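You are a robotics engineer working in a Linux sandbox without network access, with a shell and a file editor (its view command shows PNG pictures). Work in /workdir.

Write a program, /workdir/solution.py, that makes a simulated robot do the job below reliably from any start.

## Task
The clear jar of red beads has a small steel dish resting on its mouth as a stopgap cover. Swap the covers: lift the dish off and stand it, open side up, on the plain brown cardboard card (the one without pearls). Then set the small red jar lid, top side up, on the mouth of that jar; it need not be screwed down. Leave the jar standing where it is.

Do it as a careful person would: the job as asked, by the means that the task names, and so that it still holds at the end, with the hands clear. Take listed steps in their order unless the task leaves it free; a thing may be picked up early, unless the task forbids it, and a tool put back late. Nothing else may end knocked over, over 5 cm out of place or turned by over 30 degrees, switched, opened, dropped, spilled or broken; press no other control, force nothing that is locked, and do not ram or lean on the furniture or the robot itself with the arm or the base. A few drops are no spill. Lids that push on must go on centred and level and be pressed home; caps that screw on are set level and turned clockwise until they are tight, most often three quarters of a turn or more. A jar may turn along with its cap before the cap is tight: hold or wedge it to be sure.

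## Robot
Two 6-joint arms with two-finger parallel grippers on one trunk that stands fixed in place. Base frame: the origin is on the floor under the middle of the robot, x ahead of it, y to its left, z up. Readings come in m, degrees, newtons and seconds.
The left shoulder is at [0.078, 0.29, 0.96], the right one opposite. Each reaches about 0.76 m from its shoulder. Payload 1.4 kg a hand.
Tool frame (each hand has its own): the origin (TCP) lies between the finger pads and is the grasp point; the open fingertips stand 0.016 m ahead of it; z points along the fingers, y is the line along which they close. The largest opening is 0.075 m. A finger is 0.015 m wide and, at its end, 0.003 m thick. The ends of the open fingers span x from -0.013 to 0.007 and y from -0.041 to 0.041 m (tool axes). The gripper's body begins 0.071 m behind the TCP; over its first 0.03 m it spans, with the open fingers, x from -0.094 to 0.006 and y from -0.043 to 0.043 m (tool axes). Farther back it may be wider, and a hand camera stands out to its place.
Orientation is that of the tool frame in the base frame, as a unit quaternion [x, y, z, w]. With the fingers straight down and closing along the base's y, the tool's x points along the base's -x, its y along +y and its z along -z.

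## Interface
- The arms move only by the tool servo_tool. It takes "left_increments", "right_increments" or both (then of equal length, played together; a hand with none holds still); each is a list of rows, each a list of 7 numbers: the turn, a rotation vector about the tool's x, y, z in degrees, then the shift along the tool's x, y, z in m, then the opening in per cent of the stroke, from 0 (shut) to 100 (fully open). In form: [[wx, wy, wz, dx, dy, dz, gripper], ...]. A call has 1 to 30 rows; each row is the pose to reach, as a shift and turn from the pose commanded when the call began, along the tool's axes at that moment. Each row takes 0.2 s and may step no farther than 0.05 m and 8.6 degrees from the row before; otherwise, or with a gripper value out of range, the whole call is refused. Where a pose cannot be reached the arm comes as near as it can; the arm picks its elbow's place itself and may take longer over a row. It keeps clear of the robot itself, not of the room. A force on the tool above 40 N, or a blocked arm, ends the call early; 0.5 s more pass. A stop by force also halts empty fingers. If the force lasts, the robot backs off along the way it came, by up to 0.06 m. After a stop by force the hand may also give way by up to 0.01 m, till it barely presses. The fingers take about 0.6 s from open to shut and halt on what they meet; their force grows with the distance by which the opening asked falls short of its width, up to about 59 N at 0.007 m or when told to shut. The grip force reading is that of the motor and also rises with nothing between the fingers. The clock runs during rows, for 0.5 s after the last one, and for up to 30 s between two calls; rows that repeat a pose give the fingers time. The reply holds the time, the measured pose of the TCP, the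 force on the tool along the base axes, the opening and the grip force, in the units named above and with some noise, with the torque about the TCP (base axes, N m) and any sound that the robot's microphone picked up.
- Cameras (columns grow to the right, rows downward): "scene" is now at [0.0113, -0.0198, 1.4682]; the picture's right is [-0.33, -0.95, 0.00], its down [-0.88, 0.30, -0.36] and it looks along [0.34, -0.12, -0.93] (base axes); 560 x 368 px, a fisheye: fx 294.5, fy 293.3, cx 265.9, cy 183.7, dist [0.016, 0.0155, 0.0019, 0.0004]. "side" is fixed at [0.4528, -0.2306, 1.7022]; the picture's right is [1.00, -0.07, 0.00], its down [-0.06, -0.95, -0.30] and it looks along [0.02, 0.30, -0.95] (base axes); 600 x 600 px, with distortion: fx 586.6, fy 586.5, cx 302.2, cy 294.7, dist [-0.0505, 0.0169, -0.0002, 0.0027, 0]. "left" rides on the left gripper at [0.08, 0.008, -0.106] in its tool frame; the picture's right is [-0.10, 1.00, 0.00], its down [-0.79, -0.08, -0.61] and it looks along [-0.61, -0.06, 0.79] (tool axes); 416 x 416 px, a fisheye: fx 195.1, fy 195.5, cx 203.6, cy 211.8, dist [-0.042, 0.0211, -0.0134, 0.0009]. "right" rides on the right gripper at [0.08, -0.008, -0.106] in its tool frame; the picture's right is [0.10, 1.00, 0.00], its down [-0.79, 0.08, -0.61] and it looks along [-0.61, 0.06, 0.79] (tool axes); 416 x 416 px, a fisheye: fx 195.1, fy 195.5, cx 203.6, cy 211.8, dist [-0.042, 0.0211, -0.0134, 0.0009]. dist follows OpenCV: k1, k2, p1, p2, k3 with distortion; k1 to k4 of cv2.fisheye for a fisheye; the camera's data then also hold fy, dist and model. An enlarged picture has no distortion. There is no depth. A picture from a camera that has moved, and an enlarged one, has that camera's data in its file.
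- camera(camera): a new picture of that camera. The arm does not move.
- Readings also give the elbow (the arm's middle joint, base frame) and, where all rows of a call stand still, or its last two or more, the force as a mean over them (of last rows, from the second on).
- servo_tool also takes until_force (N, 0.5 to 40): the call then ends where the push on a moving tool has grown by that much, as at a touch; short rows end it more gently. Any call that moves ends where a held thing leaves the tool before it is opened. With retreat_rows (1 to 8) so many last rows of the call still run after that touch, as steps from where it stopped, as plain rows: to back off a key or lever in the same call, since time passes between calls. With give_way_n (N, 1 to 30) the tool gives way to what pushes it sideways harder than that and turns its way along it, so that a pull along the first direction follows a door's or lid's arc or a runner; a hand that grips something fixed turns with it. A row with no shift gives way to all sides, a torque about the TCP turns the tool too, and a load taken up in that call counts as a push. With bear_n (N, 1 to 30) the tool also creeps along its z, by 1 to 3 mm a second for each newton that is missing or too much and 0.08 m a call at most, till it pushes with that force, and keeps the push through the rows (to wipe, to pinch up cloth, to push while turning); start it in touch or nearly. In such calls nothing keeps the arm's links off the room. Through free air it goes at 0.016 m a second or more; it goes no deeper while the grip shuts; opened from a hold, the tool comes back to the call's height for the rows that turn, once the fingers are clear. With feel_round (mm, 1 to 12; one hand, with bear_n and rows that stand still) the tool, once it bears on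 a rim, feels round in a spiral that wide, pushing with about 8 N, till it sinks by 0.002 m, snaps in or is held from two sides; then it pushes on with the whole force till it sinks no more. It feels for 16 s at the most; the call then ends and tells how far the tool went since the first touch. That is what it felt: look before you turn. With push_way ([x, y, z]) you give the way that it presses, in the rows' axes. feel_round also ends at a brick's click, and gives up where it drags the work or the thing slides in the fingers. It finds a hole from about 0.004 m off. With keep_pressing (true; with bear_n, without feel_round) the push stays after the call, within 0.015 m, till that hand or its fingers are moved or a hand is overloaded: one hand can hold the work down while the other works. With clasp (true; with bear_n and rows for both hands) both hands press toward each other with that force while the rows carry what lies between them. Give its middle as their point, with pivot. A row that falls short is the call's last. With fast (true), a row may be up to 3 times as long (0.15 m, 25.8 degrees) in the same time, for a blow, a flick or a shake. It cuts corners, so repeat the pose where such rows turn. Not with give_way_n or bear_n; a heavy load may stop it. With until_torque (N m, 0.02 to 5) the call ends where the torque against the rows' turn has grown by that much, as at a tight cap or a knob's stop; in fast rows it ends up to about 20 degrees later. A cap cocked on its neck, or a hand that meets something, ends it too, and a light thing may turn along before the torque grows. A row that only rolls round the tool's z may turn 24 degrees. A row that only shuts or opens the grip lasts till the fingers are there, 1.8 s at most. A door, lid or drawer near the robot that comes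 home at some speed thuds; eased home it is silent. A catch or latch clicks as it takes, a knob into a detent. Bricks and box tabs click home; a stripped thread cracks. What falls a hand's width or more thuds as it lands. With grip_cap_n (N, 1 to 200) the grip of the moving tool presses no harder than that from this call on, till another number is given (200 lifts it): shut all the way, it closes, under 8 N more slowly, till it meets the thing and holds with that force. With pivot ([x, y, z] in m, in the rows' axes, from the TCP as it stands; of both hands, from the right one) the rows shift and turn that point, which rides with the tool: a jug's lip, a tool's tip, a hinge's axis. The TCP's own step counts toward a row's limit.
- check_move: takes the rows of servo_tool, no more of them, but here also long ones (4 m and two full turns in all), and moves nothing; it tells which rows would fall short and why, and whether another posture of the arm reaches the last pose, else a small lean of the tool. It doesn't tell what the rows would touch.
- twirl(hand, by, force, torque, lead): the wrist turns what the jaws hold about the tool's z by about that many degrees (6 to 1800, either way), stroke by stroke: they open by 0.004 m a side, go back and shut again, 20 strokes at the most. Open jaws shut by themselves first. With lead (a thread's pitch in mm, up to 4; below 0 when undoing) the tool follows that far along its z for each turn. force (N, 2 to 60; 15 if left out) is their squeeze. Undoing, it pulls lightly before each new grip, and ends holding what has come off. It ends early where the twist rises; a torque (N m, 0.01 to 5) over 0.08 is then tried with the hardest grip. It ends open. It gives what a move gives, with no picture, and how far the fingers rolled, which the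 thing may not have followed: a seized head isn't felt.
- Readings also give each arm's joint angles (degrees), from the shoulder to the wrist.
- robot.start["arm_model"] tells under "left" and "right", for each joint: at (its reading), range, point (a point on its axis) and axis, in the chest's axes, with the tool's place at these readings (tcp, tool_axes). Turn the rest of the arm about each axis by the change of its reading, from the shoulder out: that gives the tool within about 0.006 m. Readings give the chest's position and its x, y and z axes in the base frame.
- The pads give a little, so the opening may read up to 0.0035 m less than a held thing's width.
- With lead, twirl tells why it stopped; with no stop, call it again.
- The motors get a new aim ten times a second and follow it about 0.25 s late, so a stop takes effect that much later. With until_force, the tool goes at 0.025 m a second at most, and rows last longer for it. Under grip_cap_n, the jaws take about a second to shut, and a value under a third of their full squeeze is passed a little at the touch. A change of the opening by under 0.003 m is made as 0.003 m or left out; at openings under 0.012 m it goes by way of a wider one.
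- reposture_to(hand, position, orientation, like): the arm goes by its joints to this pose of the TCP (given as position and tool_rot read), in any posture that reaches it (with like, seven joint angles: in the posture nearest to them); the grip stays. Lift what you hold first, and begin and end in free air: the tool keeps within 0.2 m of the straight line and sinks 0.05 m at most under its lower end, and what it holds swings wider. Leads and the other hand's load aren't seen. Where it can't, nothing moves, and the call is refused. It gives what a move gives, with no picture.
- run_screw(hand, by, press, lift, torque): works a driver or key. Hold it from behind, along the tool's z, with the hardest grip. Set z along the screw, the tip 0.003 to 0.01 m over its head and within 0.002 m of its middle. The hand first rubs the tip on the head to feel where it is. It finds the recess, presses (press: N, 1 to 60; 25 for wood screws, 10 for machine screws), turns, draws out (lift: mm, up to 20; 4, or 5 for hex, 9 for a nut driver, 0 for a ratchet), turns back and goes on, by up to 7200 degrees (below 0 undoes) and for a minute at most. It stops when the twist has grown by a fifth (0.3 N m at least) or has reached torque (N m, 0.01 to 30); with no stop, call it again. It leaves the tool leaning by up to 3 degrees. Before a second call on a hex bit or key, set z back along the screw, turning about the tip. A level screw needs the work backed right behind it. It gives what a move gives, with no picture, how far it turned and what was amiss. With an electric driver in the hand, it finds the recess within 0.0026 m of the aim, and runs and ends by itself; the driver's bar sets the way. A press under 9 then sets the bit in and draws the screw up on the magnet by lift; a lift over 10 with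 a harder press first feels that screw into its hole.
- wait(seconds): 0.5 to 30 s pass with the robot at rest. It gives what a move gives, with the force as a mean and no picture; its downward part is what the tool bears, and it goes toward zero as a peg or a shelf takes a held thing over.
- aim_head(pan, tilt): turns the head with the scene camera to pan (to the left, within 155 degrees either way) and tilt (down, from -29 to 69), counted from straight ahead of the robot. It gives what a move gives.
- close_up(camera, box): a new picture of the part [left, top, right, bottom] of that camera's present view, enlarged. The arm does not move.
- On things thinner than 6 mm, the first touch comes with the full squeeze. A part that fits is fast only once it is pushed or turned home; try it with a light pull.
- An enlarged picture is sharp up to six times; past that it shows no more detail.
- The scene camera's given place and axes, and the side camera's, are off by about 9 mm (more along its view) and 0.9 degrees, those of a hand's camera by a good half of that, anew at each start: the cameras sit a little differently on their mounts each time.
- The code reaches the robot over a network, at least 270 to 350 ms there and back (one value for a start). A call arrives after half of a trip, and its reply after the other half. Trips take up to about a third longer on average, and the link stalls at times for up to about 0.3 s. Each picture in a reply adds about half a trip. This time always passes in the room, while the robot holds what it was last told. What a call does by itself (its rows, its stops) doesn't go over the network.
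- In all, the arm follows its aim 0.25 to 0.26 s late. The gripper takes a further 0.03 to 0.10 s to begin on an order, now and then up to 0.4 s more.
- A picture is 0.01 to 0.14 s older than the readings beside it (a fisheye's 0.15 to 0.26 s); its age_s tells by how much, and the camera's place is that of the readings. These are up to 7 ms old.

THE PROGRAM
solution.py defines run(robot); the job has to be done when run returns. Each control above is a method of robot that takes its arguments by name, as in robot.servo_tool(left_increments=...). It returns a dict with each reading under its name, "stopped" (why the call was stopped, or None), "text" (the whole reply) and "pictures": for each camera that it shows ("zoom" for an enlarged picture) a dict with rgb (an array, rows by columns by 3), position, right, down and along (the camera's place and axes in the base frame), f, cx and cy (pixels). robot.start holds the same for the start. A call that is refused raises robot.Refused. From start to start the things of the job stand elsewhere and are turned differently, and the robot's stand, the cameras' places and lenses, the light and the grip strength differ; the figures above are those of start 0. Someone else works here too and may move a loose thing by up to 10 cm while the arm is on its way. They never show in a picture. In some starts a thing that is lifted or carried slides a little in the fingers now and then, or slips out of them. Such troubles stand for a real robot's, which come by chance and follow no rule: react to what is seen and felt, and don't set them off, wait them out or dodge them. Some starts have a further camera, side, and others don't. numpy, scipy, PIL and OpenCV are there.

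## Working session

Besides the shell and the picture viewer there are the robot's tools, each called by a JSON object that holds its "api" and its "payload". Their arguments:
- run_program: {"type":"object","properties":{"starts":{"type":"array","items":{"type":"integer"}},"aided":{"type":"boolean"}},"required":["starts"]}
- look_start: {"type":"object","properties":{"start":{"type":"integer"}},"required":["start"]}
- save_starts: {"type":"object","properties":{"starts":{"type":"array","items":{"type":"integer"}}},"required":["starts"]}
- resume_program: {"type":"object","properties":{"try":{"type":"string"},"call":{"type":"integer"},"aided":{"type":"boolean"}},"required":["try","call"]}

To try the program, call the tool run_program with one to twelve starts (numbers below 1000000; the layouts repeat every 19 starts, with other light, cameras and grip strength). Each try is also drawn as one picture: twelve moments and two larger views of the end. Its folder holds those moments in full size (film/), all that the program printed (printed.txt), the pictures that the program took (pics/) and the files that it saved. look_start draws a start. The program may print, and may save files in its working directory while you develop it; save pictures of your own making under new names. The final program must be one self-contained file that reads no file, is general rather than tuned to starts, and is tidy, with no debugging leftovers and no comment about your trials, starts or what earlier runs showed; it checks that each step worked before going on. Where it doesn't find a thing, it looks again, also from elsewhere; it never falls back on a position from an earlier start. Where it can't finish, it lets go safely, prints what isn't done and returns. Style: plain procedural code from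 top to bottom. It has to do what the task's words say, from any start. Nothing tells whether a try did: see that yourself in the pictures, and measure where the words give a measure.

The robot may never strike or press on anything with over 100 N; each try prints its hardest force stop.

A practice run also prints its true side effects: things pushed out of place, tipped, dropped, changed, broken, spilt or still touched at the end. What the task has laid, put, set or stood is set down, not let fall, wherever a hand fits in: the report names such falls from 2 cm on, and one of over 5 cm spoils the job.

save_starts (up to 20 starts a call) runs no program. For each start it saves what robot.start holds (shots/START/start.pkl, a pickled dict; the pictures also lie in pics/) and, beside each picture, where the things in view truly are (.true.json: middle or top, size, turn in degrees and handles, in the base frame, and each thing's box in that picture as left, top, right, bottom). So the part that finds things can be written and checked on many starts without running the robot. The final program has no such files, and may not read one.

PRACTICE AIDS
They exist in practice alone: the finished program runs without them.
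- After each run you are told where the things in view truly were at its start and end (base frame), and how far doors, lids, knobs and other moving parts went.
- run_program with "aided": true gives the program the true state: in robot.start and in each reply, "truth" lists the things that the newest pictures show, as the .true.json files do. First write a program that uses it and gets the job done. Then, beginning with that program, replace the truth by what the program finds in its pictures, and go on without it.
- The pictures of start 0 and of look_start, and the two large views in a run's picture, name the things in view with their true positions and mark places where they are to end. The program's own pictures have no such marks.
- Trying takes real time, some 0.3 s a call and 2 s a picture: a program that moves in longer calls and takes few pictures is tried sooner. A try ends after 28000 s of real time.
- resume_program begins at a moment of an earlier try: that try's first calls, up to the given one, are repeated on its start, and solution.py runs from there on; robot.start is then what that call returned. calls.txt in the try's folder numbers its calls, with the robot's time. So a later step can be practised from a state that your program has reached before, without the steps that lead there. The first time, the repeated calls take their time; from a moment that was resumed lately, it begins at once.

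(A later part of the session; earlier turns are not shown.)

{"api": "run_program", "payload": {"starts": [229,230,231,232,233,234,235,236,237,238,239,240]}}

```text
start 229: the program ran to its end; ended at 147 s after 115 calls; force stops 0; side effects: none; picture: runs/034_start229/film.png
truly, at the start (base frame, m): steel dish middle [0.501, -0.037, 0.865], turned 1.0 degrees; plain winding card middle [0.463, 0.166, 0.761], turned -117.0 degrees; jar lid middle [0.612, -0.179, 0.766], turned -45.0 degrees; red bead jar middle [0.501, -0.037, 0.804], turned 1.0 degrees; teal floss middle [0.382, 0.34, 0.761]; teal floss reel middle [0.307, 0.385, 0.786], turned -45.0 degrees; upper front lock middle [0.643, 0.265, 0.831], turned to -0.0 degrees (shut 0.0, open 80.0); lower front lock middle [0.638, 0.259, 0.805], turned to -0.0 degrees (shut 0.0, open 80.0); front leg section middle [0.658, 0.281, 0.867], slid to -0.0 (shut 0.0, open 0.15); front leg foot section middle [0.654, 0.275, 0.846], slid to -0.0 (shut 0.0, open 0.15); front tripod leg middle [0.67, 0.294, 0.919], turned to -0.0 degrees (shut -1.0, open 16.0); front leg brace middle [0.68, 0.303, 0.846], turned to 0.0 degrees (shut -2.0, open 60.0); winder spindle middle [0.29, 0.488, 0.784], turned to 0.0 degrees (shut 0.0, open 360.0); gold thread reel middle [0.538, 0.431, 0.786], turned -45.0 degrees
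truly, at the end (base frame, m): steel dish middle [0.465, 0.166, 0.779], turned 3.0 degrees; plain winding card middle [0.463, 0.166, 0.761], turned -117.0 degrees; jar lid middle [0.502, -0.037, 0.848], turned -27.0 degrees; red bead jar middle [0.502, -0.037, 0.804], turned 0.0 degrees; teal floss reel middle [0.307, 0.385, 0.786], turned -45.0 degrees; winder spindle middle [0.29, 0.488, 0.784], turned to 0.0 degrees (shut 0.0, open 360.0); winder crank middle [0.231, 0.547, 0.781], turned to 0.0 degrees (shut 0.0, open 360.0); teal floss middle [0.382, 0.34, 0.761]; thimble middle [0.343, 0.612, 0.771], turned -45.0 degrees; teaspoon middle [0.378, 0.675, 0.767], turned -33.0 degrees; gold thread reel middle [0.538, 0.431, 0.786], turned -45.0 degrees; gold thread middle [0.549, 0.428, 0.76]
truly, parts that move: upper front lock turns from 0 (shut) to 80 (open) degrees: -0 at the start, -0 to -0 on the way, -0 at the end; lower front lock turns from 0 (shut) to 80 (open) degrees: -0 at the start, -0 to -0 on the way, -0 at the end; front leg section slides from 0 (shut) to 150 (open) mm: -0 at the start, -0 to -0 on the way, -0 at the end; front leg foot section slides from 0 (shut) to 150 (open) mm: -0 at the start, -0 to -0 on the way, -0 at the end; front tripod leg turns from -1 (shut) to 16 (open) degrees: -0 at the start, -0 to -0 on the way, -0 at the end; front leg brace turns from -2 (shut) to 60 (open) degrees: 0 at the start, 0 to 0 on the way, 0 at the end; winder spindle turns from 0 (shut) to 360 (open) degrees: 0 at the start, 0 to 0 on the way, 0 at the end; winder crank turns from 0 (shut) to 360 (open) degrees: 0 at the start, 0 to 0 on the way, 0 at the end
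Done: the dish stands on the card and the lid sits on the jar.

start 230: the program ran to its end; ended at 140 s after 108 calls; force stops 0; side effects: none; picture: runs/034_start230/film.png
truly, at the start (base frame, m): steel dish middle [0.363, 0.011, 0.865], turned -10.0 degrees; plain winding card middle [0.327, 0.157, 0.761], turned -139.0 degrees; jar lid middle [0.572, -0.148, 0.766], turned -45.0 degrees; red bead jar middle [0.363, 0.011, 0.804], turned -11.0 degrees; upper front lock middle [0.537, 0.3, 0.831], turned to -0.0 degrees (shut 0.0, open 80.0); teal floss middle [0.276, 0.376, 0.761]; front leg section middle [0.552, 0.316, 0.867], slid to -0.0 (shut 0.0, open 0.15); lower front lock middle [0.532, 0.294, 0.805], turned to -0.0 degrees (shut 0.0, open 80.0); front leg foot section middle [0.548, 0.31, 0.846], slid to -0.0 (shut 0.0, open 0.15); front tripod leg middle [0.564, 0.329, 0.919], turned to -0.0 degrees (shut -1.0, open 16.0); teal floss reel middle [0.202, 0.421, 0.786], turned -45.0 degrees; front leg brace middle [0.574, 0.338, 0.846], turned to 0.0 degrees (shut -2.0, open 60.0); tripod middle [0.601, 0.368, 0.951], turned -45.0 degrees; glass bowl middle [0.619, 0.21, 0.784], turned -45.0 degrees; tilt lock knob middle [0.581, 0.371, 1.096], turned to 0.0 degrees (shut 0.0, open 120.0); pan head middle [0.603, 0.37, 1.083], turned to -0.0 degrees (shut 0.0, open 90.0)
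truly, at the end (base frame, m): steel dish middle [0.328, 0.159, 0.779], turned 8.0 degrees; plain winding card middle [0.327, 0.157, 0.761], turned -139.0 degrees; jar lid middle [0.362, 0.011, 0.848], turned -16.0 degrees; red bead jar middle [0.362, 0.011, 0.804], turned -11.0 degrees; teal floss reel middle [0.202, 0.421, 0.786], turned -45.0 degrees; winder spindle middle [0.184, 0.523, 0.784], turned to 0.0 degrees (shut 0.0, open 360.0); teal floss middle [0.276, 0.376, 0.761]; winder crank middle [0.125, 0.582, 0.781], turned to 0.0 degrees (shut 0.0, open 360.0); gold thread reel middle [0.432, 0.466, 0.786], turned -45.0 degrees; gold thread middle [0.443, 0.464, 0.76]; thimble middle [0.237, 0.647, 0.771], turned -45.0 degrees; tilt lock knob middle [0.581, 0.371, 1.096], turned to 0.0 degrees (shut 0.0, open 120.0); front tripod leg middle [0.564, 0.329, 0.919], turned to -0.0 degrees (shut -1.0, open 16.0); front leg section middle [0.552, 0.316, 0.867], slid to -0.0 (shut 0.0, open 0.15); left tripod leg middle [0.586, 0.423, 0.919], turned to -0.0 degrees (shut -1.0, open 16.0); tripod middle [0.601, 0.368, 0.951], turned -45.0 degrees
truly, parts that move: upper front lock turns from 0 (shut) to 80 (open) degrees: -0 at the start, -0 to -0 on the way, -0 at the end; front leg section slides from 0 (shut) to 150 (open) mm: -0 at the start, -0 to -0 on the way, -0 at the end; lower front lock turns from 0 (shut) to 80 (open) degrees: -0 at the start, -0 to -0 on the way, -0 at the end; front leg foot section slides from 0 (shut) to 150 (open) mm: -0 at the start, -0 to -0 on the way, -0 at the end; front tripod leg turns from -1 (shut) to 16 (open) degrees: -0 at the start, -0 to -0 on the way, -0 at the end; front leg brace turns from -2 (shut) to 60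 (open) degrees: 0 at the start, 0 to 0 on the way, 0 at the end; tilt lock knob turns from 0 (shut) to 120 (open) degrees: 0 at the start, 0 to 0 on the way, 0 at the end; pan head turns from 0 (shut) to 90 (open) degrees: -0 at the start, -0 to -0 on the way, -0 at the end
Done: the dish stands on the card and the lid sits on the jar.

start 231: the program ran to its end; ended at 140 s after 112 calls; force stops 0; side effects: none; picture: runs/034_start231/film.png
truly, at the start (base frame, m): steel dish middle [0.481, 0.058, 0.865], turned 177.0 degrees; plain winding card middle [0.26, 0.068, 0.761], turned 126.0 degrees; jar lid middle [0.544, -0.12, 0.766], turned -45.0 degrees; red bead jar middle [0.481, 0.058, 0.804], turned 177.0 degrees; teal floss middle [0.311, 0.34, 0.761]; teal floss reel middle [0.237, 0.385, 0.786], turned -45.0 degrees; upper front lock middle [0.573, 0.264, 0.831], turned to -0.0 degrees (shut 0.0, open 80.0); front tripod leg middle [0.6, 0.294, 0.919], turned to -0.0 degrees (shut -1.0, open 16.0); front leg section middle [0.587, 0.281, 0.867], slid to -0.0 (shut 0.0, open 0.15); front leg foot section middle [0.583, 0.275, 0.846], slid to -0.0 (shut 0.0, open 0.15); lower front lock middle [0.567, 0.258, 0.805], turned to -0.0 degrees (shut 0.0, open 80.0); tilt lock knob middle [0.616, 0.336, 1.096], turned to 0.0 degrees (shut 0.0, open 120.0); front leg brace middle [0.609, 0.303, 0.846], turned to 0.0 degrees (shut -2.0, open 60.0); tripod middle [0.636, 0.332, 0.951], turned -45.0 degrees; pan head middle [0.638, 0.334, 1.083], turned to -0.0 degrees (shut 0.0, open 90.0); gold thread reel middle [0.468, 0.431, 0.786], turned -45.0 degrees
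truly, at the end (base frame, m): steel dish middle [0.262, 0.071, 0.779], turned 150.0 degrees; plain winding card middle [0.26, 0.068, 0.761], turned 126.0 degrees; jar lid middle [0.48, 0.057, 0.848], turned -26.0 degrees; red bead jar middle [0.48, 0.057, 0.804], turned 177.0 degrees; teal floss reel middle [0.237, 0.385, 0.786], turned -45.0 degrees; winder spindle middle [0.219, 0.488, 0.784], turned to 0.0 degrees (shut 0.0, open 360.0); winder crank middle [0.16, 0.547, 0.781], turned to 0.0 degrees (shut 0.0, open 360.0); teal floss middle [0.311, 0.34, 0.761]; thimble middle [0.272, 0.612, 0.771], turned -45.0 degrees; gold thread reel middle [0.468, 0.431, 0.786], turned -45.0 degrees; gold thread middle [0.479, 0.428, 0.76]; teaspoon middle [0.308, 0.675, 0.767], turned -33.0 degrees; tilt lock knob middle [0.616, 0.336, 1.096], turned to 0.0 degrees (shut 0.0, open 120.0); front tripod leg middle [0.6, 0.294, 0.919], turned to -0.0 degrees (shut -1.0, open 16.0); left tripod leg middle [0.622, 0.388, 0.919], turned to -0.0 degrees (shut -1.0, open 16.0); front leg section middle [0.587, 0.281, 0.867], slid to -0.0 (shut 0.0, open 0.15)
truly, parts that move: upper front lock turns from 0 (shut) to 80 (open) degrees: -0 at the start, -0 to -0 on the way, -0 at the end; front tripod leg turns from -1 (shut) to 16 (open) degrees: -0 at the start, -0 to -0 on the way, -0 at the end; front leg section slides from 0 (shut) to 150 (open) mm: -0 at the start, -0 to -0 on the way, -0 at the end; front leg foot section slides from 0 (shut) to 150 (open) mm: -0 at the start, -0 to -0 on the way, -0 at the end; lower front lock turns from 0 (shut) to 80 (open) degrees: -0 at the start, -0 to -0 on the way, -0 at the end; tilt lock knob turns from 0 (shut) to 120 (open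) degrees: 0 at the start, 0 to 0 on the way, 0 at the end; front leg brace turns from -2 (shut) to 60 (open) degrees: 0 at the start, 0 to 0 on the way, 0 at the end; pan head turns from 0 (shut) to 90 (open) degrees: -0 at the start, -0 to -0 on the way, -0 at the end
Done: the dish stands on the card and the lid sits on the jar.

start 232: the program ran to its end; ended at 142 s after 115 calls; force stops 0; side effects: none; picture: runs/034_start232/film.png
truly, at the start (base frame, m): steel dish middle [0.412, 0.019, 0.865], turned -130.0 degrees; plain winding card middle [0.364, 0.2, 0.761], turned 32.0 degrees; jar lid middle [0.569, -0.145, 0.766], turned -45.0 degrees; red bead jar middle [0.412, 0.019, 0.804], turned -130.0 degrees; upper front lock middle [0.537, 0.3, 0.831], turned to -0.0 degrees (shut 0.0, open 80.0); front leg section middle [0.552, 0.316, 0.867], slid to -0.0 (shut 0.0, open 0.15); lower front lock middle [0.532, 0.294, 0.805], turned to -0.0 degrees (shut 0.0, open 80.0); front leg foot section middle [0.548, 0.31, 0.846], slid to -0.0 (shut 0.0, open 0.15); teal floss middle [0.276, 0.376, 0.761]; front tripod leg middle [0.564, 0.329, 0.919], turned to -0.0 degrees (shut -1.0, open 16.0); front leg brace middle [0.574, 0.338, 0.846], turned to 0.0 degrees (shut -2.0, open 60.0); teal floss reel middle [0.202, 0.421, 0.786], turned -45.0 degrees; glass bowl middle [0.619, 0.21, 0.784], turned -45.0 degrees; tripod middle [0.601, 0.368, 0.951], turned -45.0 degrees; tilt lock knob middle [0.581, 0.371, 1.096], turned to 0.0 degrees (shut 0.0, open 120.0); tassel floss middle [0.632, 0.071, 0.763]
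truly, at the end (base frame, m): steel dish middle [0.362, 0.202, 0.779], turned -107.0 degrees; plain winding card middle [0.364, 0.2, 0.761], turned 32.0 degrees; jar lid middle [0.412, 0.02, 0.848], turned -20.0 degrees; red bead jar middle [0.412, 0.02, 0.804], turned -130.0 degrees; teal floss reel middle [0.202, 0.421, 0.786], turned -45.0 degrees; winder spindle middle [0.184, 0.523, 0.784], turned to 0.0 degrees (shut 0.0, open 360.0); teal floss middle [0.276, 0.376, 0.761]; turn counter pointer middle [0.227, 0.56, 0.778], turned to 0.0 degrees (shut 0.0, open 360.0); winder crank middle [0.125, 0.582, 0.781], turned to 0.0 degrees (shut 0.0, open 360.0); gold thread reel middle [0.432, 0.466, 0.786], turned -45.0 degrees; thimble middle [0.237, 0.647, 0.771], turned -45.0 degrees; gold thread middle [0.443, 0.464, 0.76]; tilt lock knob middle [0.581, 0.371, 1.096], turned to 0.0 degrees (shut 0.0, open 120.0); front tripod leg middle [0.564, 0.329, 0.919], turned to -0.0 degrees (shut -1.0, open 16.0); front leg section middle [0.552, 0.316, 0.867], slid to -0.0 (shut 0.0, open 0.15); left tripod leg middle [0.586, 0.423, 0.919], turned to -0.0 degrees (shut -1.0, open 16.0)
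truly, parts that move: upper front lock turns from 0 (shut) to 80 (open) degrees: -0 at the start, -0 to -0 on the way, -0 at the end; front leg section slides from 0 (shut) to 150 (open) mm: -0 at the start, -0 to -0 on the way, -0 at the end; lower front lock turns from 0 (shut) to 80 (open) degrees: -0 at the start, -0 to -0 on the way, -0 at the end; front leg foot section slides from 0 (shut) to 150 (open) mm: -0 at the start, -0 to -0 on the way, -0 at the end; front tripod leg turns from -1 (shut) to 16 (open) degrees: -0 at the start, -0 to -0 on the way, -0 at the end; front leg brace turns from -2 (shut) to 60 (open) degrees: 0 at the start, 0 to 0 on the way, 0 at the end; tilt lock knob turns from 0 (shut) to 120 (open) degrees: 0 at the start, 0 to 0 on the way, 0 at the end; winder spindle turns from 0 (shut) to 360 (open) degrees: 0 at the start, 0 to 0 on the way, 0 at the end
Done: the dish stands on the card and the lid sits on the jar.

start 233: the program ran to its end; ended at 877 s after 711 calls; force stops 0; side effects: none; picture: runs/034_start233/film.png
truly, at the start (base frame, m): steel dish middle [0.53, 0.033, 0.865], turned 144.0 degrees; plain winding card middle [0.406, 0.098, 0.761], turned -143.0 degrees; jar lid middle [0.599, -0.193, 0.766], turned -45.0 degrees; red bead jar middle [0.53, 0.033, 0.804], turned 144.0 degrees; teal floss middle [0.382, 0.34, 0.761]; teal floss reel middle [0.307, 0.385, 0.786], turned -45.0 degrees; upper front lock middle [0.643, 0.265, 0.831], turned to -0.0 degrees (shut 0.0, open 80.0); lower front lock middle [0.638, 0.259, 0.805], turned to -0.0 degrees (shut 0.0, open 80.0); winder spindle middle [0.29, 0.488, 0.784], turned to 0.0 degrees (shut 0.0, open 360.0); front leg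 section middle [0.658, 0.281, 0.867], slid to -0.0 (shut 0.0, open 0.15); front leg foot section middle [0.654, 0.275, 0.846], slid to -0.0 (shut 0.0, open 0.15); front tripod leg middle [0.67, 0.294, 0.919], turned to -0.0 degrees (shut -1.0, open 16.0); gold thread reel middle [0.538, 0.431, 0.786], turned -45.0 degrees; front leg brace middle [0.68, 0.303, 0.846], turned to 0.0 degrees (shut -2.0, open 60.0); gold thread middle [0.549, 0.428, 0.76]; tilt lock knob middle [0.687, 0.336, 1.096], turned to 0.0 degrees (shut 0.0, open 120.0)
truly, at the end (base frame, m): 
truly, parts that move: upper front lock turns from 0 (shut) to 80 (open) degrees: -0 at the start, -0 to -0 on the way, -0 at the end; lower front lock turns from 0 (shut) to 80 (open) degrees: -0 at the start, -0 to -0 on the way, -0 at the end; winder spindle turns from 0 (shut) to 360 (open) degrees: 0 at the start, 0 to 0 on the way, 0 at the end; front leg section slides from 0 (shut) to 150 (open) mm: -0 at the start, -0 to -0 on the way, -0 at the end; front leg foot section slides from 0 (shut) to 150 (open) mm: -0 at the start, -0 to -0 on the way, -0 at the end; front tripod leg turns from -1 (shut) to 16 (open) degrees: -0 at the start, -0 to -0 on the way, -0 at the end; front leg brace turns from -2 (shut) to 60 (open) degrees: 0 at the start, 0 to 0 on the way, 0 at the end; tilt lock knob turns from 0 (shut) to 120 (open) degrees: 0 at the start, 0 to 0 on the way, 0 at the end
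the lid does not sit level and down on the neck
the lid does not go onto the neck
the left hand is held up by something
the right hand is held up by something
the left hand is held up by something
Not done: the dish is on the card, but the lid is not on the jar.

start 234: the program ran to its end; ended at 145 s after 112 calls; force stops 0; side effects: none; picture: runs/034_start234/film.png
truly, at the start (base frame, m): steel dish middle [0.419, 0.065, 0.865], turned 128.0 degrees; plain winding card middle [0.25, 0.274, 0.761], turned 37.0 degrees; jar lid middle [0.566, -0.013, 0.766], turned -45.0 degrees; red bead jar middle [0.419, 0.065, 0.804], turned 128.0 degrees; upper front lock middle [0.537, 0.371, 0.831], turned to -0.0 degrees (shut 0.0, open 80.0); front tripod leg middle [0.564, 0.4, 0.919], turned to -0.0 degrees (shut -1.0, open 16.0); front leg foot section middle [0.547, 0.381, 0.846], slid to -0.0 (shut 0.0, open 0.15); lower front lock middle [0.532, 0.365, 0.805], turned to -0.0 degrees (shut 0.0, open 80.0); teal floss middle [0.276, 0.447, 0.761]; front leg brace middle [0.574, 0.409, 0.846], turned to 0.0 degrees (shut -2.0, open 60.0); tripod middle [0.601, 0.439, 0.951], turned -45.0 degrees; glass bowl middle [0.619, 0.281, 0.784], turned -45.0 degrees; tilt lock knob middle [0.581, 0.442, 1.096], turned to 0.0 degrees (shut 0.0, open 120.0); teal floss reel middle [0.201, 0.492, 0.786], turned -45.0 degrees; pan head middle [0.603, 0.441, 1.083], turned to -0.0 degrees (shut 0.0, open 90.0); brace collar middle [0.603, 0.441, 0.843], slid to 0.0 (shut 0.0, open 0.045)
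truly, at the end (base frame, m): steel dish middle [0.248, 0.277, 0.779], turned 127.0 degrees; plain winding card middle [0.25, 0.274, 0.761], turned 37.0 degrees; jar lid middle [0.418, 0.064, 0.848], turned -30.0 degrees; red bead jar middle [0.418, 0.064, 0.804], turned 127.0 degrees; teal floss reel middle [0.201, 0.492, 0.786], turned -45.0 degrees; teal floss middle [0.276, 0.447, 0.761]; winder spindle middle [0.184, 0.594, 0.784], turned to 0.0 degrees (shut 0.0, open 360.0); turn counter pointer middle [0.227, 0.63, 0.778], turned to 0.0 degrees (shut 0.0, open 360.0); gold thread reel middle [0.432, 0.537, 0.786], turned -45.0 degrees; winder crank middle [0.125, 0.653, 0.781], turned to 0.0 degrees (shut 0.0, open 360.0); front tripod leg middle [0.564, 0.4, 0.919], turned to -0.0 degrees (shut -1.0, open 16.0); gold thread middle [0.443, 0.534, 0.76]; front leg section middle [0.552, 0.387, 0.867], slid to -0.0 (shut 0.0, open 0.15); tilt lock knob middle [0.581, 0.442, 1.096], turned to 0.0 degrees (shut 0.0, open 120.0); front leg foot section middle [0.547, 0.381, 0.846], slid to -0.0 (shut 0.0, open 0.15); tripod middle [0.601, 0.439, 0.951], turned -45.0 degrees
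truly, parts that move: upper front lock turns from 0 (shut) to 80 (open) degrees: -0 at the start, -0 to -0 on the way, -0 at the end; front tripod leg turns from -1 (shut) to 16 (open) degrees: -0 at the start, -0 to -0 on the way, -0 at the end; front leg foot section slides from 0 (shut) to 150 (open) mm: -0 at the start, -0 to -0 on the way, -0 at the end; lower front lock turns from 0 (shut) to 80 (open) degrees: -0 at the start, -0 to -0 on the way, -0 at the end; front leg brace turns from -2 (shut) to 60 (open) degrees: 0 at the start, 0 to 0 on the way, 0 at the end; tilt lock knob turns from 0 (shut) to 120 (open) degrees: 0 at the start, 0 to 0 on the way, 0 at the end; pan head turns from 0 (shut) to 90 (open) degrees: -0 at the start, -0 to -0 on the way, -0 at the end; brace collar slides from 0 (shut) to 45 (open) mm: 0 at the start, 0 to 0 on the way, 0 at the end
Done: the dish stands on the card and the lid sits on the jar.

start 235: the program ran to its end; ended at 143 s after 118 calls; force stops 0; side effects: none; picture: runs/034_start235/film.png
truly, at the start (base frame, m): steel dish middle [0.51, -0.084, 0.865], turned -18.0 degrees; plain winding card middle [0.275, 0.186, 0.761], turned -143.0 degrees; jar lid middle [0.526, -0.195, 0.766], turned -45.0 degrees; red bead jar middle [0.51, -0.084, 0.804], turned -18.0 degrees; teal floss middle [0.311, 0.34, 0.761]; upper front lock middle [0.573, 0.264, 0.831], turned to -0.0 degrees (shut 0.0, open 80.0); lower front lock middle [0.567, 0.258, 0.805], turned to -0.0 degrees (shut 0.0, open 80.0); front leg section middle [0.587, 0.281, 0.867], slid to -0.0 (shut 0.0, open 0.15); front leg foot section middle [0.583, 0.275, 0.846], slid to -0.0 (shut 0.0, open 0.15); teal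 floss reel middle [0.237, 0.385, 0.786], turned -45.0 degrees; front tripod leg middle [0.6, 0.294, 0.919], turned to -0.0 degrees (shut -1.0, open 16.0); front leg brace middle [0.609, 0.303, 0.846], turned to 0.0 degrees (shut -2.0, open 60.0); glass bowl middle [0.655, 0.175, 0.784], turned -45.0 degrees; tripod middle [0.636, 0.332, 0.951], turned -45.0 degrees; tilt lock knob middle [0.616, 0.336, 1.096], turned to 0.0 degrees (shut 0.0, open 120.0); gold thread reel middle [0.468, 0.431, 0.786], turned -45.0 degrees
truly, at the end (base frame, m): steel dish middle [0.276, 0.183, 0.779], turned 18.0 degrees; plain winding card middle [0.275, 0.186, 0.761], turned -143.0 degrees; jar lid middle [0.511, -0.084, 0.848], turned -74.0 degrees; red bead jar middle [0.511, -0.084, 0.804], turned -17.0 degrees; teal floss reel middle [0.237, 0.385, 0.786], turned -45.0 degrees; winder spindle middle [0.219, 0.488, 0.784], turned to 0.0 degrees (shut 0.0, open 360.0); turn counter pointer middle [0.263, 0.524, 0.778], turned to 0.0 degrees (shut 0.0, open 360.0); winder crank middle [0.16, 0.547, 0.781], turned to 0.0 degrees (shut 0.0, open 360.0); teal floss middle [0.311, 0.34, 0.761]; thimble middle [0.272, 0.612, 0.771], turned -45.0 degrees; gold thread reel middle [0.468, 0.431, 0.786], turned -45.0 degrees; teaspoon middle [0.308, 0.675, 0.767], turned -33.0 degrees; gold thread middle [0.479, 0.428, 0.76]; tilt lock knob middle [0.616, 0.336, 1.096], turned to 0.0 degrees (shut 0.0, open 120.0); front tripod leg middle [0.6, 0.294, 0.919], turned to -0.0 degrees (shut -1.0, open 16.0); left tripod leg middle [0.622, 0.388, 0.919], turned to -0.0 degrees (shut -1.0, open 16.0)
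truly, parts that move: upper front lock turns from 0 (shut) to 80 (open) degrees: -0 at the start, -0 to -0 on the way, -0 at the end; lower front lock turns from 0 (shut) to 80 (open) degrees: -0 at the start, -0 to -0 on the way, -0 at the end; front leg section slides from 0 (shut) to 150 (open) mm: -0 at the start, -0 to -0 on the way, -0 at the end; front leg foot section slides from 0 (shut) to 150 (open) mm: -0 at the start, -0 to -0 on the way, -0 at the end; front tripod leg turns from -1 (shut) to 16 (open) degrees: -0 at the start, -0 to -0 on the way, -0 at the end; front leg brace turns from -2 (shut) to 60 (open) degrees: 0 at the start, 0 to 0 on the way, 0 at the end; tilt lock knob turns from 0 (shut) to 120 (open) degrees: 0 at the start, 0 to 0 on the way, 0 at the end; winder spindle turns from 0 (shut) to 360 (open) degrees: 0 at the start, 0 to 0 on the way, 0 at the end
Done: the dish stands on the card and the lid sits on the jar.

start 236: the program ran to its end; ended at 158 s after 113 calls; force stops 0; side effects: none; picture: runs/034_start236/film.png
truly, at the start (base frame, m): steel dish middle [0.532, -0.086, 0.865], turned 102.0 degrees; plain winding card middle [0.474, 0.19, 0.761], turned 69.0 degrees; jar lid middle [0.68, -0.185, 0.766], turned -45.0 degrees; red bead jar middle [0.532, -0.086, 0.804], turned 102.0 degrees; teal floss middle [0.382, 0.34, 0.761]; teal floss reel middle [0.308, 0.385, 0.786], turned -45.0 degrees
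truly, at the end (base frame, m): steel dish middle [0.477, 0.188, 0.779], turned 107.0 degrees; plain winding card middle [0.474, 0.19, 0.761], turned 69.0 degrees; jar lid middle [0.532, -0.085, 0.848], turned -30.0 degrees; red bead jar middle [0.532, -0.085, 0.804], turned 102.0 degrees; teal floss reel middle [0.308, 0.385, 0.786], turned -45.0 degrees; winder spindle middle [0.29, 0.488, 0.784], turned to 0.0 degrees (shut 0.0, open 360.0); winder crank middle [0.231, 0.547, 0.781], turned to 0.0 degrees (shut 0.0, open 360.0); teal floss middle [0.382, 0.34, 0.761]; thimble middle [0.343, 0.612, 0.771], turned -45.0 degrees; gold thread reel middle [0.539, 0.431, 0.786], turned -45.0 degrees; teaspoon middle [0.378, 0.675, 0.767], turned -33.0 degrees; gold thread middle [0.55, 0.428, 0.76]
truly, parts that move: winder spindle turns from 0 (shut) to 360 (open) degrees: 0 at the start, 0 to 0 on the way, 0 at the end; winder crank turns from 0 (shut) to 360 (open) degrees: 0 at the start, 0 to 0 on the way, 0 at the end; front leg section slides from 0 (shut) to 150 (open) mm: -0 at the start, -0 to -0 on the way, -0 at the end; upper front lock turns from 0 (shut) to 80 (open) degrees: -0 at the start, -0 to -0 on the way, -0 at the end; front leg foot section slides from 0 (shut) to 150 (open) mm: -0 at the start, -0 to -0 on the way, -0 at the end; front tripod leg turns from -1 (shut) to 16 (open) degrees: -0 at the start, -0 to -0 on the way, -0 at the end; lower front lock turns from 0 (shut) to 80 (open) degrees: -0 at the start, -0 to -0 on the way, -0 at the end; front leg brace turns from -2 (shut) to 60 (open) degrees: 0 at the start, 0 to 0 on the way, 0 at the end
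Done: the dish stands on the card and the lid sits on the jar.

start 237: the program ran to its end; ended at 150 s after 113 calls; force stops 0; side effects: none; picture: runs/034_start237/film.png
truly, at the start (base frame, m): steel dish middle [0.486, 0.075, 0.865], turned -153.0 degrees; plain winding card middle [0.354, 0.137, 0.761], turned 64.0 degrees; jar lid middle [0.596, -0.054, 0.766], turned -45.0 degrees; red bead jar middle [0.486, 0.075, 0.804], turned -153.0 degrees; teal floss middle [0.311, 0.411, 0.761]; upper front lock middle [0.573, 0.335, 0.831], turned to -0.0 degrees (shut 0.0, open 80.0); teal floss reel middle [0.237, 0.456, 0.786], turned -45.0 degrees; lower front lock middle [0.567, 0.329, 0.805], turned to -0.0 degrees (shut 0.0, open 80.0); front leg section middle [0.587, 0.352, 0.867], slid to -0.0 (shut 0.0, open 0.15); front leg foot section middle [0.583, 0.346, 0.846], slid to -0.0 (shut 0.0, open 0.15); front tripod leg middle [0.6, 0.365, 0.919], turned to -0.0 degrees (shut -1.0, open 16.0); front leg brace middle [0.609, 0.374, 0.846], turned to 0.0 degrees (shut -2.0, open 60.0); glass bowl middle [0.655, 0.246, 0.784], turned -45.0 degrees; tripod middle [0.636, 0.403, 0.951], turned -45.0 degrees; tilt lock knob middle [0.616, 0.407, 1.096], turned to 0.0 degrees (shut 0.0, open 120.0); gold thread reel middle [0.468, 0.502, 0.786], turned -45.0 degrees
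truly, at the end (base frame, m): steel dish middle [0.352, 0.135, 0.779], turned -147.0 degrees; plain winding card middle [0.354, 0.137, 0.761], turned 64.0 degrees; jar lid middle [0.487, 0.076, 0.848], turned -29.0 degrees; red bead jar middle [0.487, 0.076, 0.804], turned -153.0 degrees; teal floss reel middle [0.237, 0.456, 0.786], turned -45.0 degrees; winder spindle middle [0.219, 0.559, 0.784], turned to 0.0 degrees (shut 0.0, open 360.0); teal floss middle [0.311, 0.411, 0.761]; winder crank middle [0.16, 0.618, 0.781], turned to 0.0 degrees (shut 0.0, open 360.0); gold thread reel middle [0.468, 0.502, 0.786], turned -45.0 degrees; thimble middle [0.272, 0.682, 0.771], turned -45.0 degrees; gold thread middle [0.479, 0.499, 0.76]; front tripod leg middle [0.6, 0.365, 0.919], turned to -0.0 degrees (shut -1.0, open 16.0); tilt lock knob middle [0.616, 0.407, 1.096], turned to 0.0 degrees (shut 0.0, open 120.0); front leg section middle [0.587, 0.352, 0.867], slid to -0.0 (shut 0.0, open 0.15); front leg foot section middle [0.583, 0.346, 0.846], slid to -0.0 (shut 0.0, open 0.15); upper front lock middle [0.573, 0.335, 0.831], turned to -0.0 degrees (shut 0.0, open 80.0)
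truly, parts that move: upper front lock turns from 0 (shut) to 80 (open) degrees: -0 at the start, -0 to -0 on the way, -0 at the end; lower front lock turns from 0 (shut) to 80 (open) degrees: -0 at the start, -0 to -0 on the way, -0 at the end; front leg section slides from 0 (shut) to 150 (open) mm: -0 at the start, -0 to -0 on the way, -0 at the end; front leg foot section slides from 0 (shut) to 150 (open) mm: -0 at the start, -0 to -0 on the way, -0 at the end; front tripod leg turns from -1 (shut) to 16 (open) degrees: -0 at the start, -0 to -0 on the way, -0 at the end; front leg brace turns from -2 (shut) to 60 (open) degrees: 0 at the start, 0 to 0 on the way, 0 at the end; tilt lock knob turns from 0 (shut) to 120 (open) degrees: 0 at the start, 0 to 0 on the way, 0 at the end; winder spindle turns from 0 (shut) to 360 (open) degrees: 0 at the start, 0 to 0 on the way, 0 at the end
Done: the dish stands on the card and the lid sits on the jar.

start 238: the program ran to its end; ended at 180 s after 111 calls; force stops 0; side effects: none; picture: runs/034_start238/film.png
truly, at the start (base frame, m): steel dish middle [0.568, 0.119, 0.865], turned -90.0 degrees; plain winding card middle [0.298, 0.321, 0.761], turned -178.0 degrees; jar lid middle [0.646, -0.009, 0.766], turned -45.0 degrees; red bead jar middle [0.568, 0.119, 0.804], turned -90.0 degrees; teal floss middle [0.346, 0.517, 0.761]; upper front lock middle [0.608, 0.441, 0.831], turned to -0.0 degrees (shut 0.0, open 80.0); lower front lock middle [0.602, 0.435, 0.805], turned to -0.0 degrees (shut 0.0, open 80.0); teal floss reel middle [0.272, 0.562, 0.786], turned -45.0 degrees; front leg foot section middle [0.618, 0.452, 0.846], slid to -0.0 (shut 0.0, open 0.15); front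 tripod leg middle [0.635, 0.471, 0.919], turned to -0.0 degrees (shut -1.0, open 16.0); front leg brace middle [0.644, 0.48, 0.846], turned to 0.0 degrees (shut -2.0, open 60.0); tilt lock knob middle [0.652, 0.513, 1.096], turned to 0.0 degrees (shut 0.0, open 120.0); glass bowl middle [0.69, 0.352, 0.784], turned -45.0 degrees; tripod middle [0.672, 0.509, 0.951], turned -45.0 degrees; tassel floss middle [0.702, 0.212, 0.763]; tassel floss middle [0.705, 0.213, 0.763]
truly, at the end (base frame, m): steel dish middle [0.288, 0.321, 0.779], turned -83.0 degrees; plain winding card middle [0.298, 0.321, 0.761], turned -178.0 degrees; jar lid middle [0.569, 0.12, 0.848], turned -34.0 degrees; red bead jar middle [0.569, 0.12, 0.804], turned -90.0 degrees; teal floss reel middle [0.272, 0.562, 0.786], turned -45.0 degrees; teal floss middle [0.346, 0.517, 0.761]; winder spindle middle [0.254, 0.665, 0.784], turned to 0.0 degrees (shut 0.0, open 360.0); winder crank middle [0.195, 0.724, 0.781], turned to 0.0 degrees (shut 0.0, open 360.0); gold thread reel middle [0.503, 0.608, 0.786], turned -45.0 degrees; front tripod leg middle [0.635, 0.471, 0.919], turned to -0.0 degrees (shut -1.0, open 16.0); upper front lock middle [0.608, 0.441, 0.831], turned to -0.0 degrees (shut 0.0, open 80.0); lower front lock middle [0.602, 0.435, 0.805], turned to -0.0 degrees (shut 0.0, open 80.0); gold thread middle [0.514, 0.605, 0.76]
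truly, parts that move: upper front lock turns from 0 (shut) to 80 (open) degrees: -0 at the start, -0 to -0 on the way, -0 at the end; lower front lock turns from 0 (shut) to 80 (open) degrees: -0 at the start, -0 to -0 on the way, -0 at the end; front leg foot section slides from 0 (shut) to 150 (open) mm: -0 at the start, -0 to -0 on the way, -0 at the end; front tripod leg turns from -1 (shut) to 16 (open) degrees: -0 at the start, -0 to -0 on the way, -0 at the end; front leg brace turns from -2 (shut) to 60 (open) degrees: 0 at the start, 0 to 0 on the way, 0 at the end; tilt lock knob turns from 0 (shut) to 120 (open) degrees: 0 at the start, 0 to 0 on the way, 0 at the end; winder spindle turns from 0 (shut) to 360 (open) degrees: 0 at the start, 0 to 0 on the way, 0 at the end; winder crank turns from 0 (shut) to 360 (open) degrees: 0 at the start, 0 to 0 on the way, 0 at the end
Done: the dish stands on the card and the lid sits on the jar.

start 239: the program ran to its end; ended at 141 s after 112 calls; force stops 0; side effects: none; picture: runs/034_start239/film.png
truly, at the start (base frame, m): steel dish middle [0.399, 0.034, 0.865], turned 63.0 degrees; plain winding card middle [0.333, 0.182, 0.761], turned -151.0 degrees; jar lid middle [0.56, -0.136, 0.766], turned -45.0 degrees; red bead jar middle [0.399, 0.034, 0.804], turned 63.0 degrees; front tripod leg middle [0.564, 0.329, 0.919], turned to -0.0 degrees (shut -1.0, open 16.0); front leg section middle [0.552, 0.316, 0.867], slid to -0.0 (shut 0.0, open 0.15); upper front lock middle [0.537, 0.3, 0.831], turned to -0.0 degrees (shut 0.0, open 80.0); teal floss middle [0.276, 0.376, 0.761]; front leg foot section middle [0.548, 0.31, 0.846], slid to -0.0 (shut 0.0, open 0.15);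 lower front lock middle [0.532, 0.294, 0.805], turned to -0.0 degrees (shut 0.0, open 80.0); tilt lock knob middle [0.581, 0.371, 1.096], turned to 0.0 degrees (shut 0.0, open 120.0); teal floss reel middle [0.202, 0.421, 0.786], turned -45.0 degrees; tripod middle [0.601, 0.368, 0.951], turned -45.0 degrees; pan head middle [0.603, 0.37, 1.083], turned to -0.0 degrees (shut 0.0, open 90.0); front leg brace middle [0.574, 0.338, 0.846], turned to 0.0 degrees (shut -2.0, open 60.0); tilt handle middle [0.605, 0.392, 1.11], turned to -0.0 degrees (shut 0.0, open 75.0)
truly, at the end (base frame, m): steel dish middle [0.331, 0.184, 0.779], turned 81.0 degrees; plain winding card middle [0.333, 0.182, 0.761], turned -151.0 degrees; jar lid middle [0.398, 0.034, 0.848], turned -17.0 degrees; red bead jar middle [0.398, 0.034, 0.804], turned 63.0 degrees; teal floss reel middle [0.202, 0.421, 0.786], turned -45.0 degrees; winder spindle middle [0.184, 0.523, 0.784], turned to 0.0 degrees (shut 0.0, open 360.0); teal floss middle [0.276, 0.376, 0.761]; winder crank middle [0.125, 0.582, 0.781], turned to 0.0 degrees (shut 0.0, open 360.0); gold thread reel middle [0.432, 0.466, 0.786], turned -45.0 degrees; thimble middle [0.237, 0.647, 0.771], turned -45.0 degrees; gold thread middle [0.443, 0.464, 0.76]; tilt lock knob middle [0.581, 0.371, 1.096], turned to 0.0 degrees (shut 0.0, open 120.0); front tripod leg middle [0.564, 0.329, 0.919], turned to -0.0 degrees (shut -1.0, open 16.0); teaspoon middle [0.272, 0.711, 0.767], turned -33.0 degrees; left tripod leg middle [0.586, 0.423, 0.919], turned to -0.0 degrees (shut -1.0, open 16.0); front leg section middle [0.552, 0.316, 0.867], slid to -0.0 (shut 0.0, open 0.15)
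truly, parts that move: front tripod leg turns from -1 (shut) to 16 (open) degrees: -0 at the start, -0 to -0 on the way, -0 at the end; front leg section slides from 0 (shut) to 150 (open) mm: -0 at the start, -0 to -0 on the way, -0 at the end; upper front lock turns from 0 (shut) to 80 (open) degrees: -0 at the start, -0 to -0 on the way, -0 at the end; front leg foot section slides from 0 (shut) to 150 (open) mm: -0 at the start, -0 to -0 on the way, -0 at the end; lower front lock turns from 0 (shut) to 80 (open) degrees: -0 at the start, -0 to -0 on the way, -0 at the end; tilt lock knob turns from 0 (shut) to 120 (open) degrees: 0 at the start, 0 to 0 on the way, 0 at the end; pan head turns from 0 (shut) to 90 (open) degrees: -0 at the start, -0 to -0 on the way, -0 at the end; front leg brace turns from -2 (shut) to 60 (open) degrees: 0 at the start, 0 to 0 on the way, 0 at the end
Done: the dish stands on the card and the lid sits on the jar.

start 240: the program ran to its end; ended at 150 s after 116 calls; force stops 0; side effects: none; picture: runs/034_start240/film.png
truly, at the start (base frame, m): steel dish middle [0.465, -0.04, 0.865], turned 27.0 degrees; plain winding card middle [0.412, 0.281, 0.761], turned -121.0 degrees; jar lid middle [0.551, -0.056, 0.766], turned -45.0 degrees; red bead jar middle [0.465, -0.04, 0.804], turned 27.0 degrees; teal floss middle [0.311, 0.411, 0.761]; upper front lock middle [0.573, 0.335, 0.831], turned to -0.0 degrees (shut 0.0, open 80.0); lower front lock middle [0.567, 0.329, 0.805], turned to -0.0 degrees (shut 0.0, open 80.0); teal floss reel middle [0.237, 0.456, 0.786], turned -45.0 degrees; front leg section middle [0.587, 0.352, 0.867], slid to -0.0 (shut 0.0, open 0.15); front leg foot section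 middle [0.583, 0.346, 0.846], slid to -0.0 (shut 0.0, open 0.15); front tripod leg middle [0.6, 0.364, 0.919], turned to -0.0 degrees (shut -1.0, open 16.0); front leg brace middle [0.609, 0.374, 0.846], turned to 0.0 degrees (shut -2.0, open 60.0); glass bowl middle [0.655, 0.246, 0.784], turned -45.0 degrees; tripod middle [0.636, 0.403, 0.951], turned -45.0 degrees; tilt lock knob middle [0.616, 0.407, 1.096], turned to 0.0 degrees (shut 0.0, open 120.0); tassel floss middle [0.667, 0.106, 0.763]
truly, at the end (base frame, m): steel dish middle [0.415, 0.282, 0.779], turned 59.0 degrees; plain winding card middle [0.412, 0.281, 0.761], turned -121.0 degrees; jar lid middle [0.464, -0.04, 0.848], turned -49.0 degrees; red bead jar middle [0.464, -0.04, 0.804], turned 27.0 degrees; teal floss reel middle [0.237, 0.456, 0.786], turned -45.0 degrees; teal floss middle [0.311, 0.411, 0.761]; winder spindle middle [0.219, 0.559, 0.784], turned to 0.0 degrees (shut 0.0, open 360.0); winder crank middle [0.16, 0.618, 0.781], turned to 0.0 degrees (shut 0.0, open 360.0); gold thread reel middle [0.468, 0.502, 0.786], turned -45.0 degrees; thimble middle [0.272, 0.682, 0.771], turned -45.0 degrees; gold thread middle [0.479, 0.499, 0.76]; front tripod leg middle [0.6, 0.364, 0.919], turned to -0.0 degrees (shut -1.0, open 16.0); tilt lock knob middle [0.616, 0.407, 1.096], turned to 0.0 degrees (shut 0.0, open 120.0); front leg section middle [0.587, 0.352, 0.867], slid to -0.0 (shut 0.0, open 0.15); upper front lock middle [0.573, 0.335, 0.831], turned to -0.0 degrees (shut 0.0, open 80.0); front leg foot section middle [0.583, 0.346, 0.846], slid to -0.0 (shut 0.0, open 0.15)
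truly, parts that move: upper front lock turns from 0 (shut) to 80 (open) degrees: -0 at the start, -0 to -0 on the way, -0 at the end; lower front lock turns from 0 (shut) to 80 (open) degrees: -0 at the start, -0 to -0 on the way, -0 at the end; front leg section slides from 0 (shut) to 150 (open) mm: -0 at the start, -0 to -0 on the way, -0 at the end; front leg foot section slides from 0 (shut) to 150 (open) mm: -0 at the start, -0 to -0 on the way, -0 at the end; front tripod leg turns from -1 (shut) to 16 (open) degrees: -0 at the start, -0 to -0 on the way, -0 at the end; front leg brace turns from -2 (shut) to 60 (open) degrees: 0 at the start, 0 to 0 on the way, 0 at the end; tilt lock knob turns from 0 (shut) to 120 (open) degrees: 0 at the start, 0 to 0 on the way, 0 at the end; winder spindle turns from 0 (shut) to 360 (open) degrees: 0 at the start, 0 to 0 on the way, 0 at the end
Done: the dish stands on the card and the lid sits on the jar.
```

View /workdir/runs/034_start233/film.png

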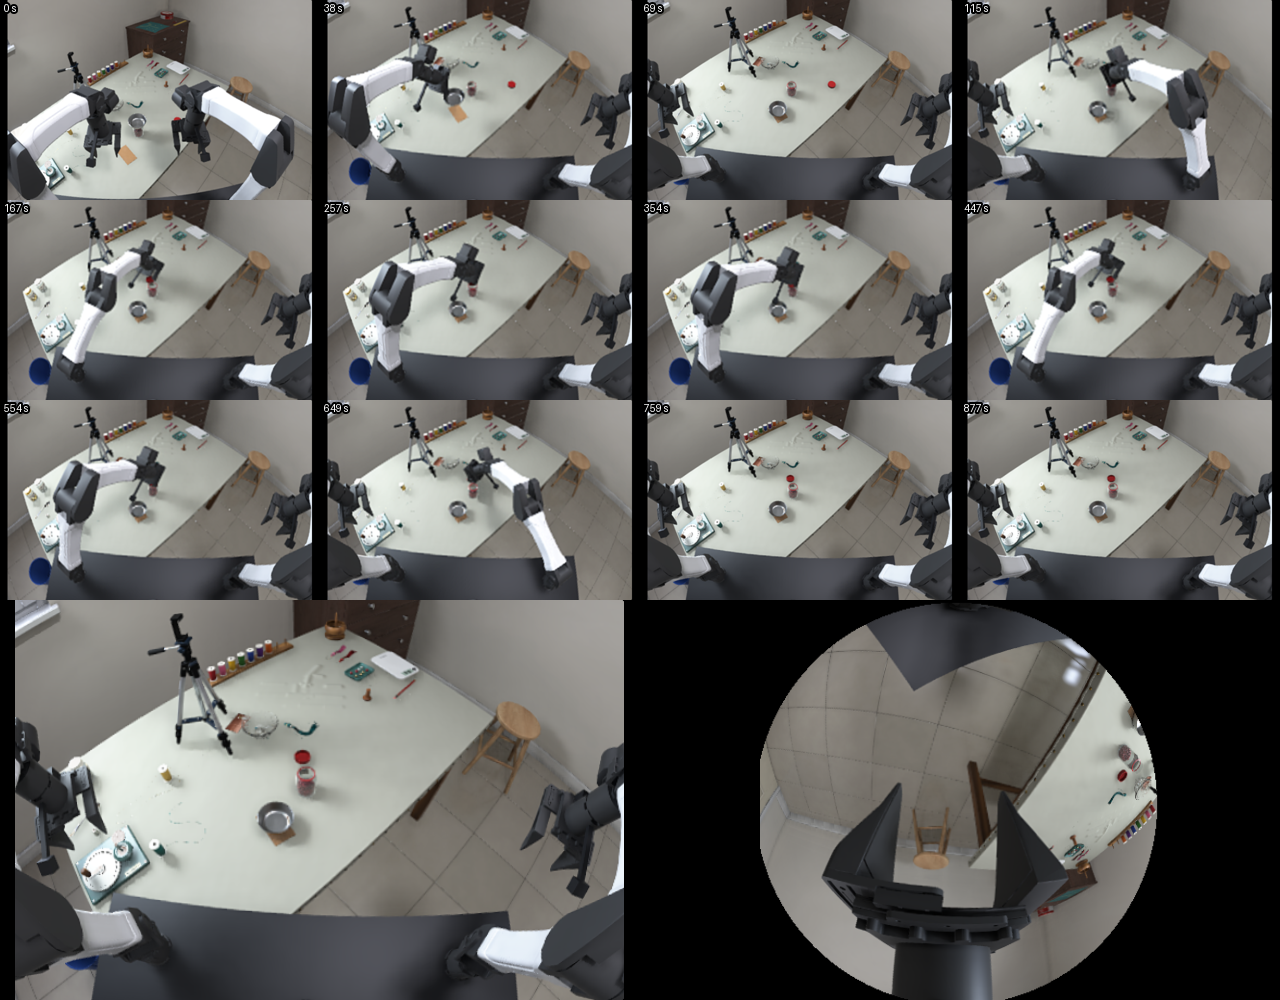

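```bash
cd /workdir && ls runs/034_start233 runs/034_start233/pics | head -20; ls runs/034_start233/pics | wc -l; sed -n 48,135p runs/034_start233/calls.txt | cut -c1-110; cat mont.py
```

```text
runs/034_start233:
calls.txt
film
film.png
pics
printed.txt
solution.py

runs/034_start233/pics:
000_left.json
000_left.png
000_right.json
000_right.png
000_scene.json
000_scene.png
000_side.json
000_side.png
001_zoom.json
001_zoom.png
002_zoom.json
586
48 54.2 s servo_tool
49 55.2 s servo_tool
50 57.0 s servo_tool
51 59.0 s servo_tool
52 60.7 s servo_tool
53 61.0 s close_up
54 62.8 s servo_tool
55 66.5 s servo_tool
56 67.9 s servo_tool
57 69.2 s aim_head
58 69.5 s camera
59 69.9 s close_up
60 70.4 s close_up
61 72.0 s aim_head
62 72.3 s camera
63 72.7 s close_up
64 73.3 s close_up
65 77.4 s servo_tool
66 79.6 s servo_tool
67 79.9 s close_up
68 82.1 s servo_tool
69 82.4 s close_up
70 85.0 s servo_tool
71 85.3 s close_up
72 87.2 s servo_tool
73 87.5 s close_up
74 89.1 s servo_tool
75 89.4 s close_up
76 90.9 s servo_tool
77 91.2 s close_up
78 92.4 s servo_tool
79 92.8 s close_up
80 96.0 s servo_tool
81 97.8 s servo_tool
82 99.6 s servo_tool
83 103.2 s servo_tool
84 103.5 s close_up
85 104.1 s close_up
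86 104.8 s close_up
87 106.6 s servo_tool
88 106.9 s close_up
89 108.4 s servo_tool
90 108.7 s close_up
91 110.2 s servo_tool
92 110.5 s close_up
93 111.9 s servo_tool
94 112.2 s close_up
95 113.6 s servo_tool
96 113.9 s close_up
97 115.4 s servo_tool
98 115.7 s close_up
99 117.1 s servo_tool
100 117.4 s close_up
101 119.5 s servo_tool
102 121.7 s servo_tool
103 122.7 s servo_tool
104 123.0 s close_up
105 125.1 s servo_tool
106 125.4 s close_up
107 127.5 s servo_tool
108 127.8 s close_up
109 129.8 s servo_tool
110 131.2 s servo_tool
111 136.2 s servo_tool
112 137.5 s aim_head
113 137.8 s camera
114 138.3 s close_up
115 138.8 s close_up
116 140.3 s aim_head
117 140.6 s camera
118 141.1 s close_up
119 141.6 s close_up
120 142.1 s close_up
121 142.7 s close_up
122 143.2 s close_up
123 149.5 s servo_tool
124 153.1 s servo_tool
125 153.4 s close_up
126 157.1 s servo_tool
127 157.5 s close_up
128 161.7 s servo_tool
129 162.0 s close_up
130 165.2 s servo_tool
131 165.5 s close_up
132 167.2 s servo_tool
133 167.4 s close_up
134 170.7 s servo_tool
135 171.0 s close_up
import sys,cv2,numpy as np,os
def mont(files,out,cols=4,size=None):
    ims=[]
    for f in files:
        im=cv2.imread(f) if isinstance(f,str) else f.copy()
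        if size: s=size/max(im.shape[:2]);im=cv2.resize(im,None,fx=s,fy=s,interpolation=cv2.INTER_AREA if s<1 else cv2.INTER_CUBIC)
        if isinstance(f,str): cv2.putText(im,f.replace('runs/','').replace('/pics','').replace('.png','')[-34:],(3,14),0,.45,(0,255,0),1)
        ims.append(im)
    h=max(i.shape[0] for i in ims);w=max(i.shape[1] for i in ims)
    ims=[cv2.copyMakeBorder(i,0,h-i.shape[0],0,w-i.shape[1],0) for i in ims]
    while len(ims)%cols: ims.append(ims[0]*0)
    cv2.imwrite(out,np.vstack([np.hstack(ims[r:r+cols]) for r in range(0,len(ims),cols)]))
if __name__=='__main__':
    mont(sys.argv[4:],sys.argv[1],int(sys.argv[2]),int(sys.argv[3]))
```

```bash
cd /workdir && ls runs/034_start233/pics/*.png | sed -n 75,112p | xargs -n1 basename | tr '\n' ' '; P=runs/034_start233/pics; python mont.py pics/m.png 5 310 $(for n in 079 084 085 086 088 090 092 094 096 098 100 101 102 104 108; do ls $P/${n}_*.png 2>/dev/null | grep -E "zoom|right" | head -1; done)
```

```text
167_zoom.png 170_zoom.png 172_zoom.png 174_zoom.png 176_zoom.png 178_zoom.png 180_zoom.png 183_zoom.png 185_zoom.png 187_zoom.png 189_zoom.png 191_zoom.png 193_zoom.png 196_zoom.png 205_zoom.png 209_zoom.png 210_zoom.png 211_zoom.png 213_zoom.png 215_zoom.png 217_zoom.png 219_zoom.png 221_zoom.png 224_zoom.png 226_zoom.png 228_zoom.png 230_zoom.png 232_zoom.png 242_zoom.png 245_zoom.png 246_zoom.png 247_zoom.png 249_zoom.png 251_zoom.png 253_zoom.png 256_zoom.png 258_zoom.png 260_zoom.png 
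```

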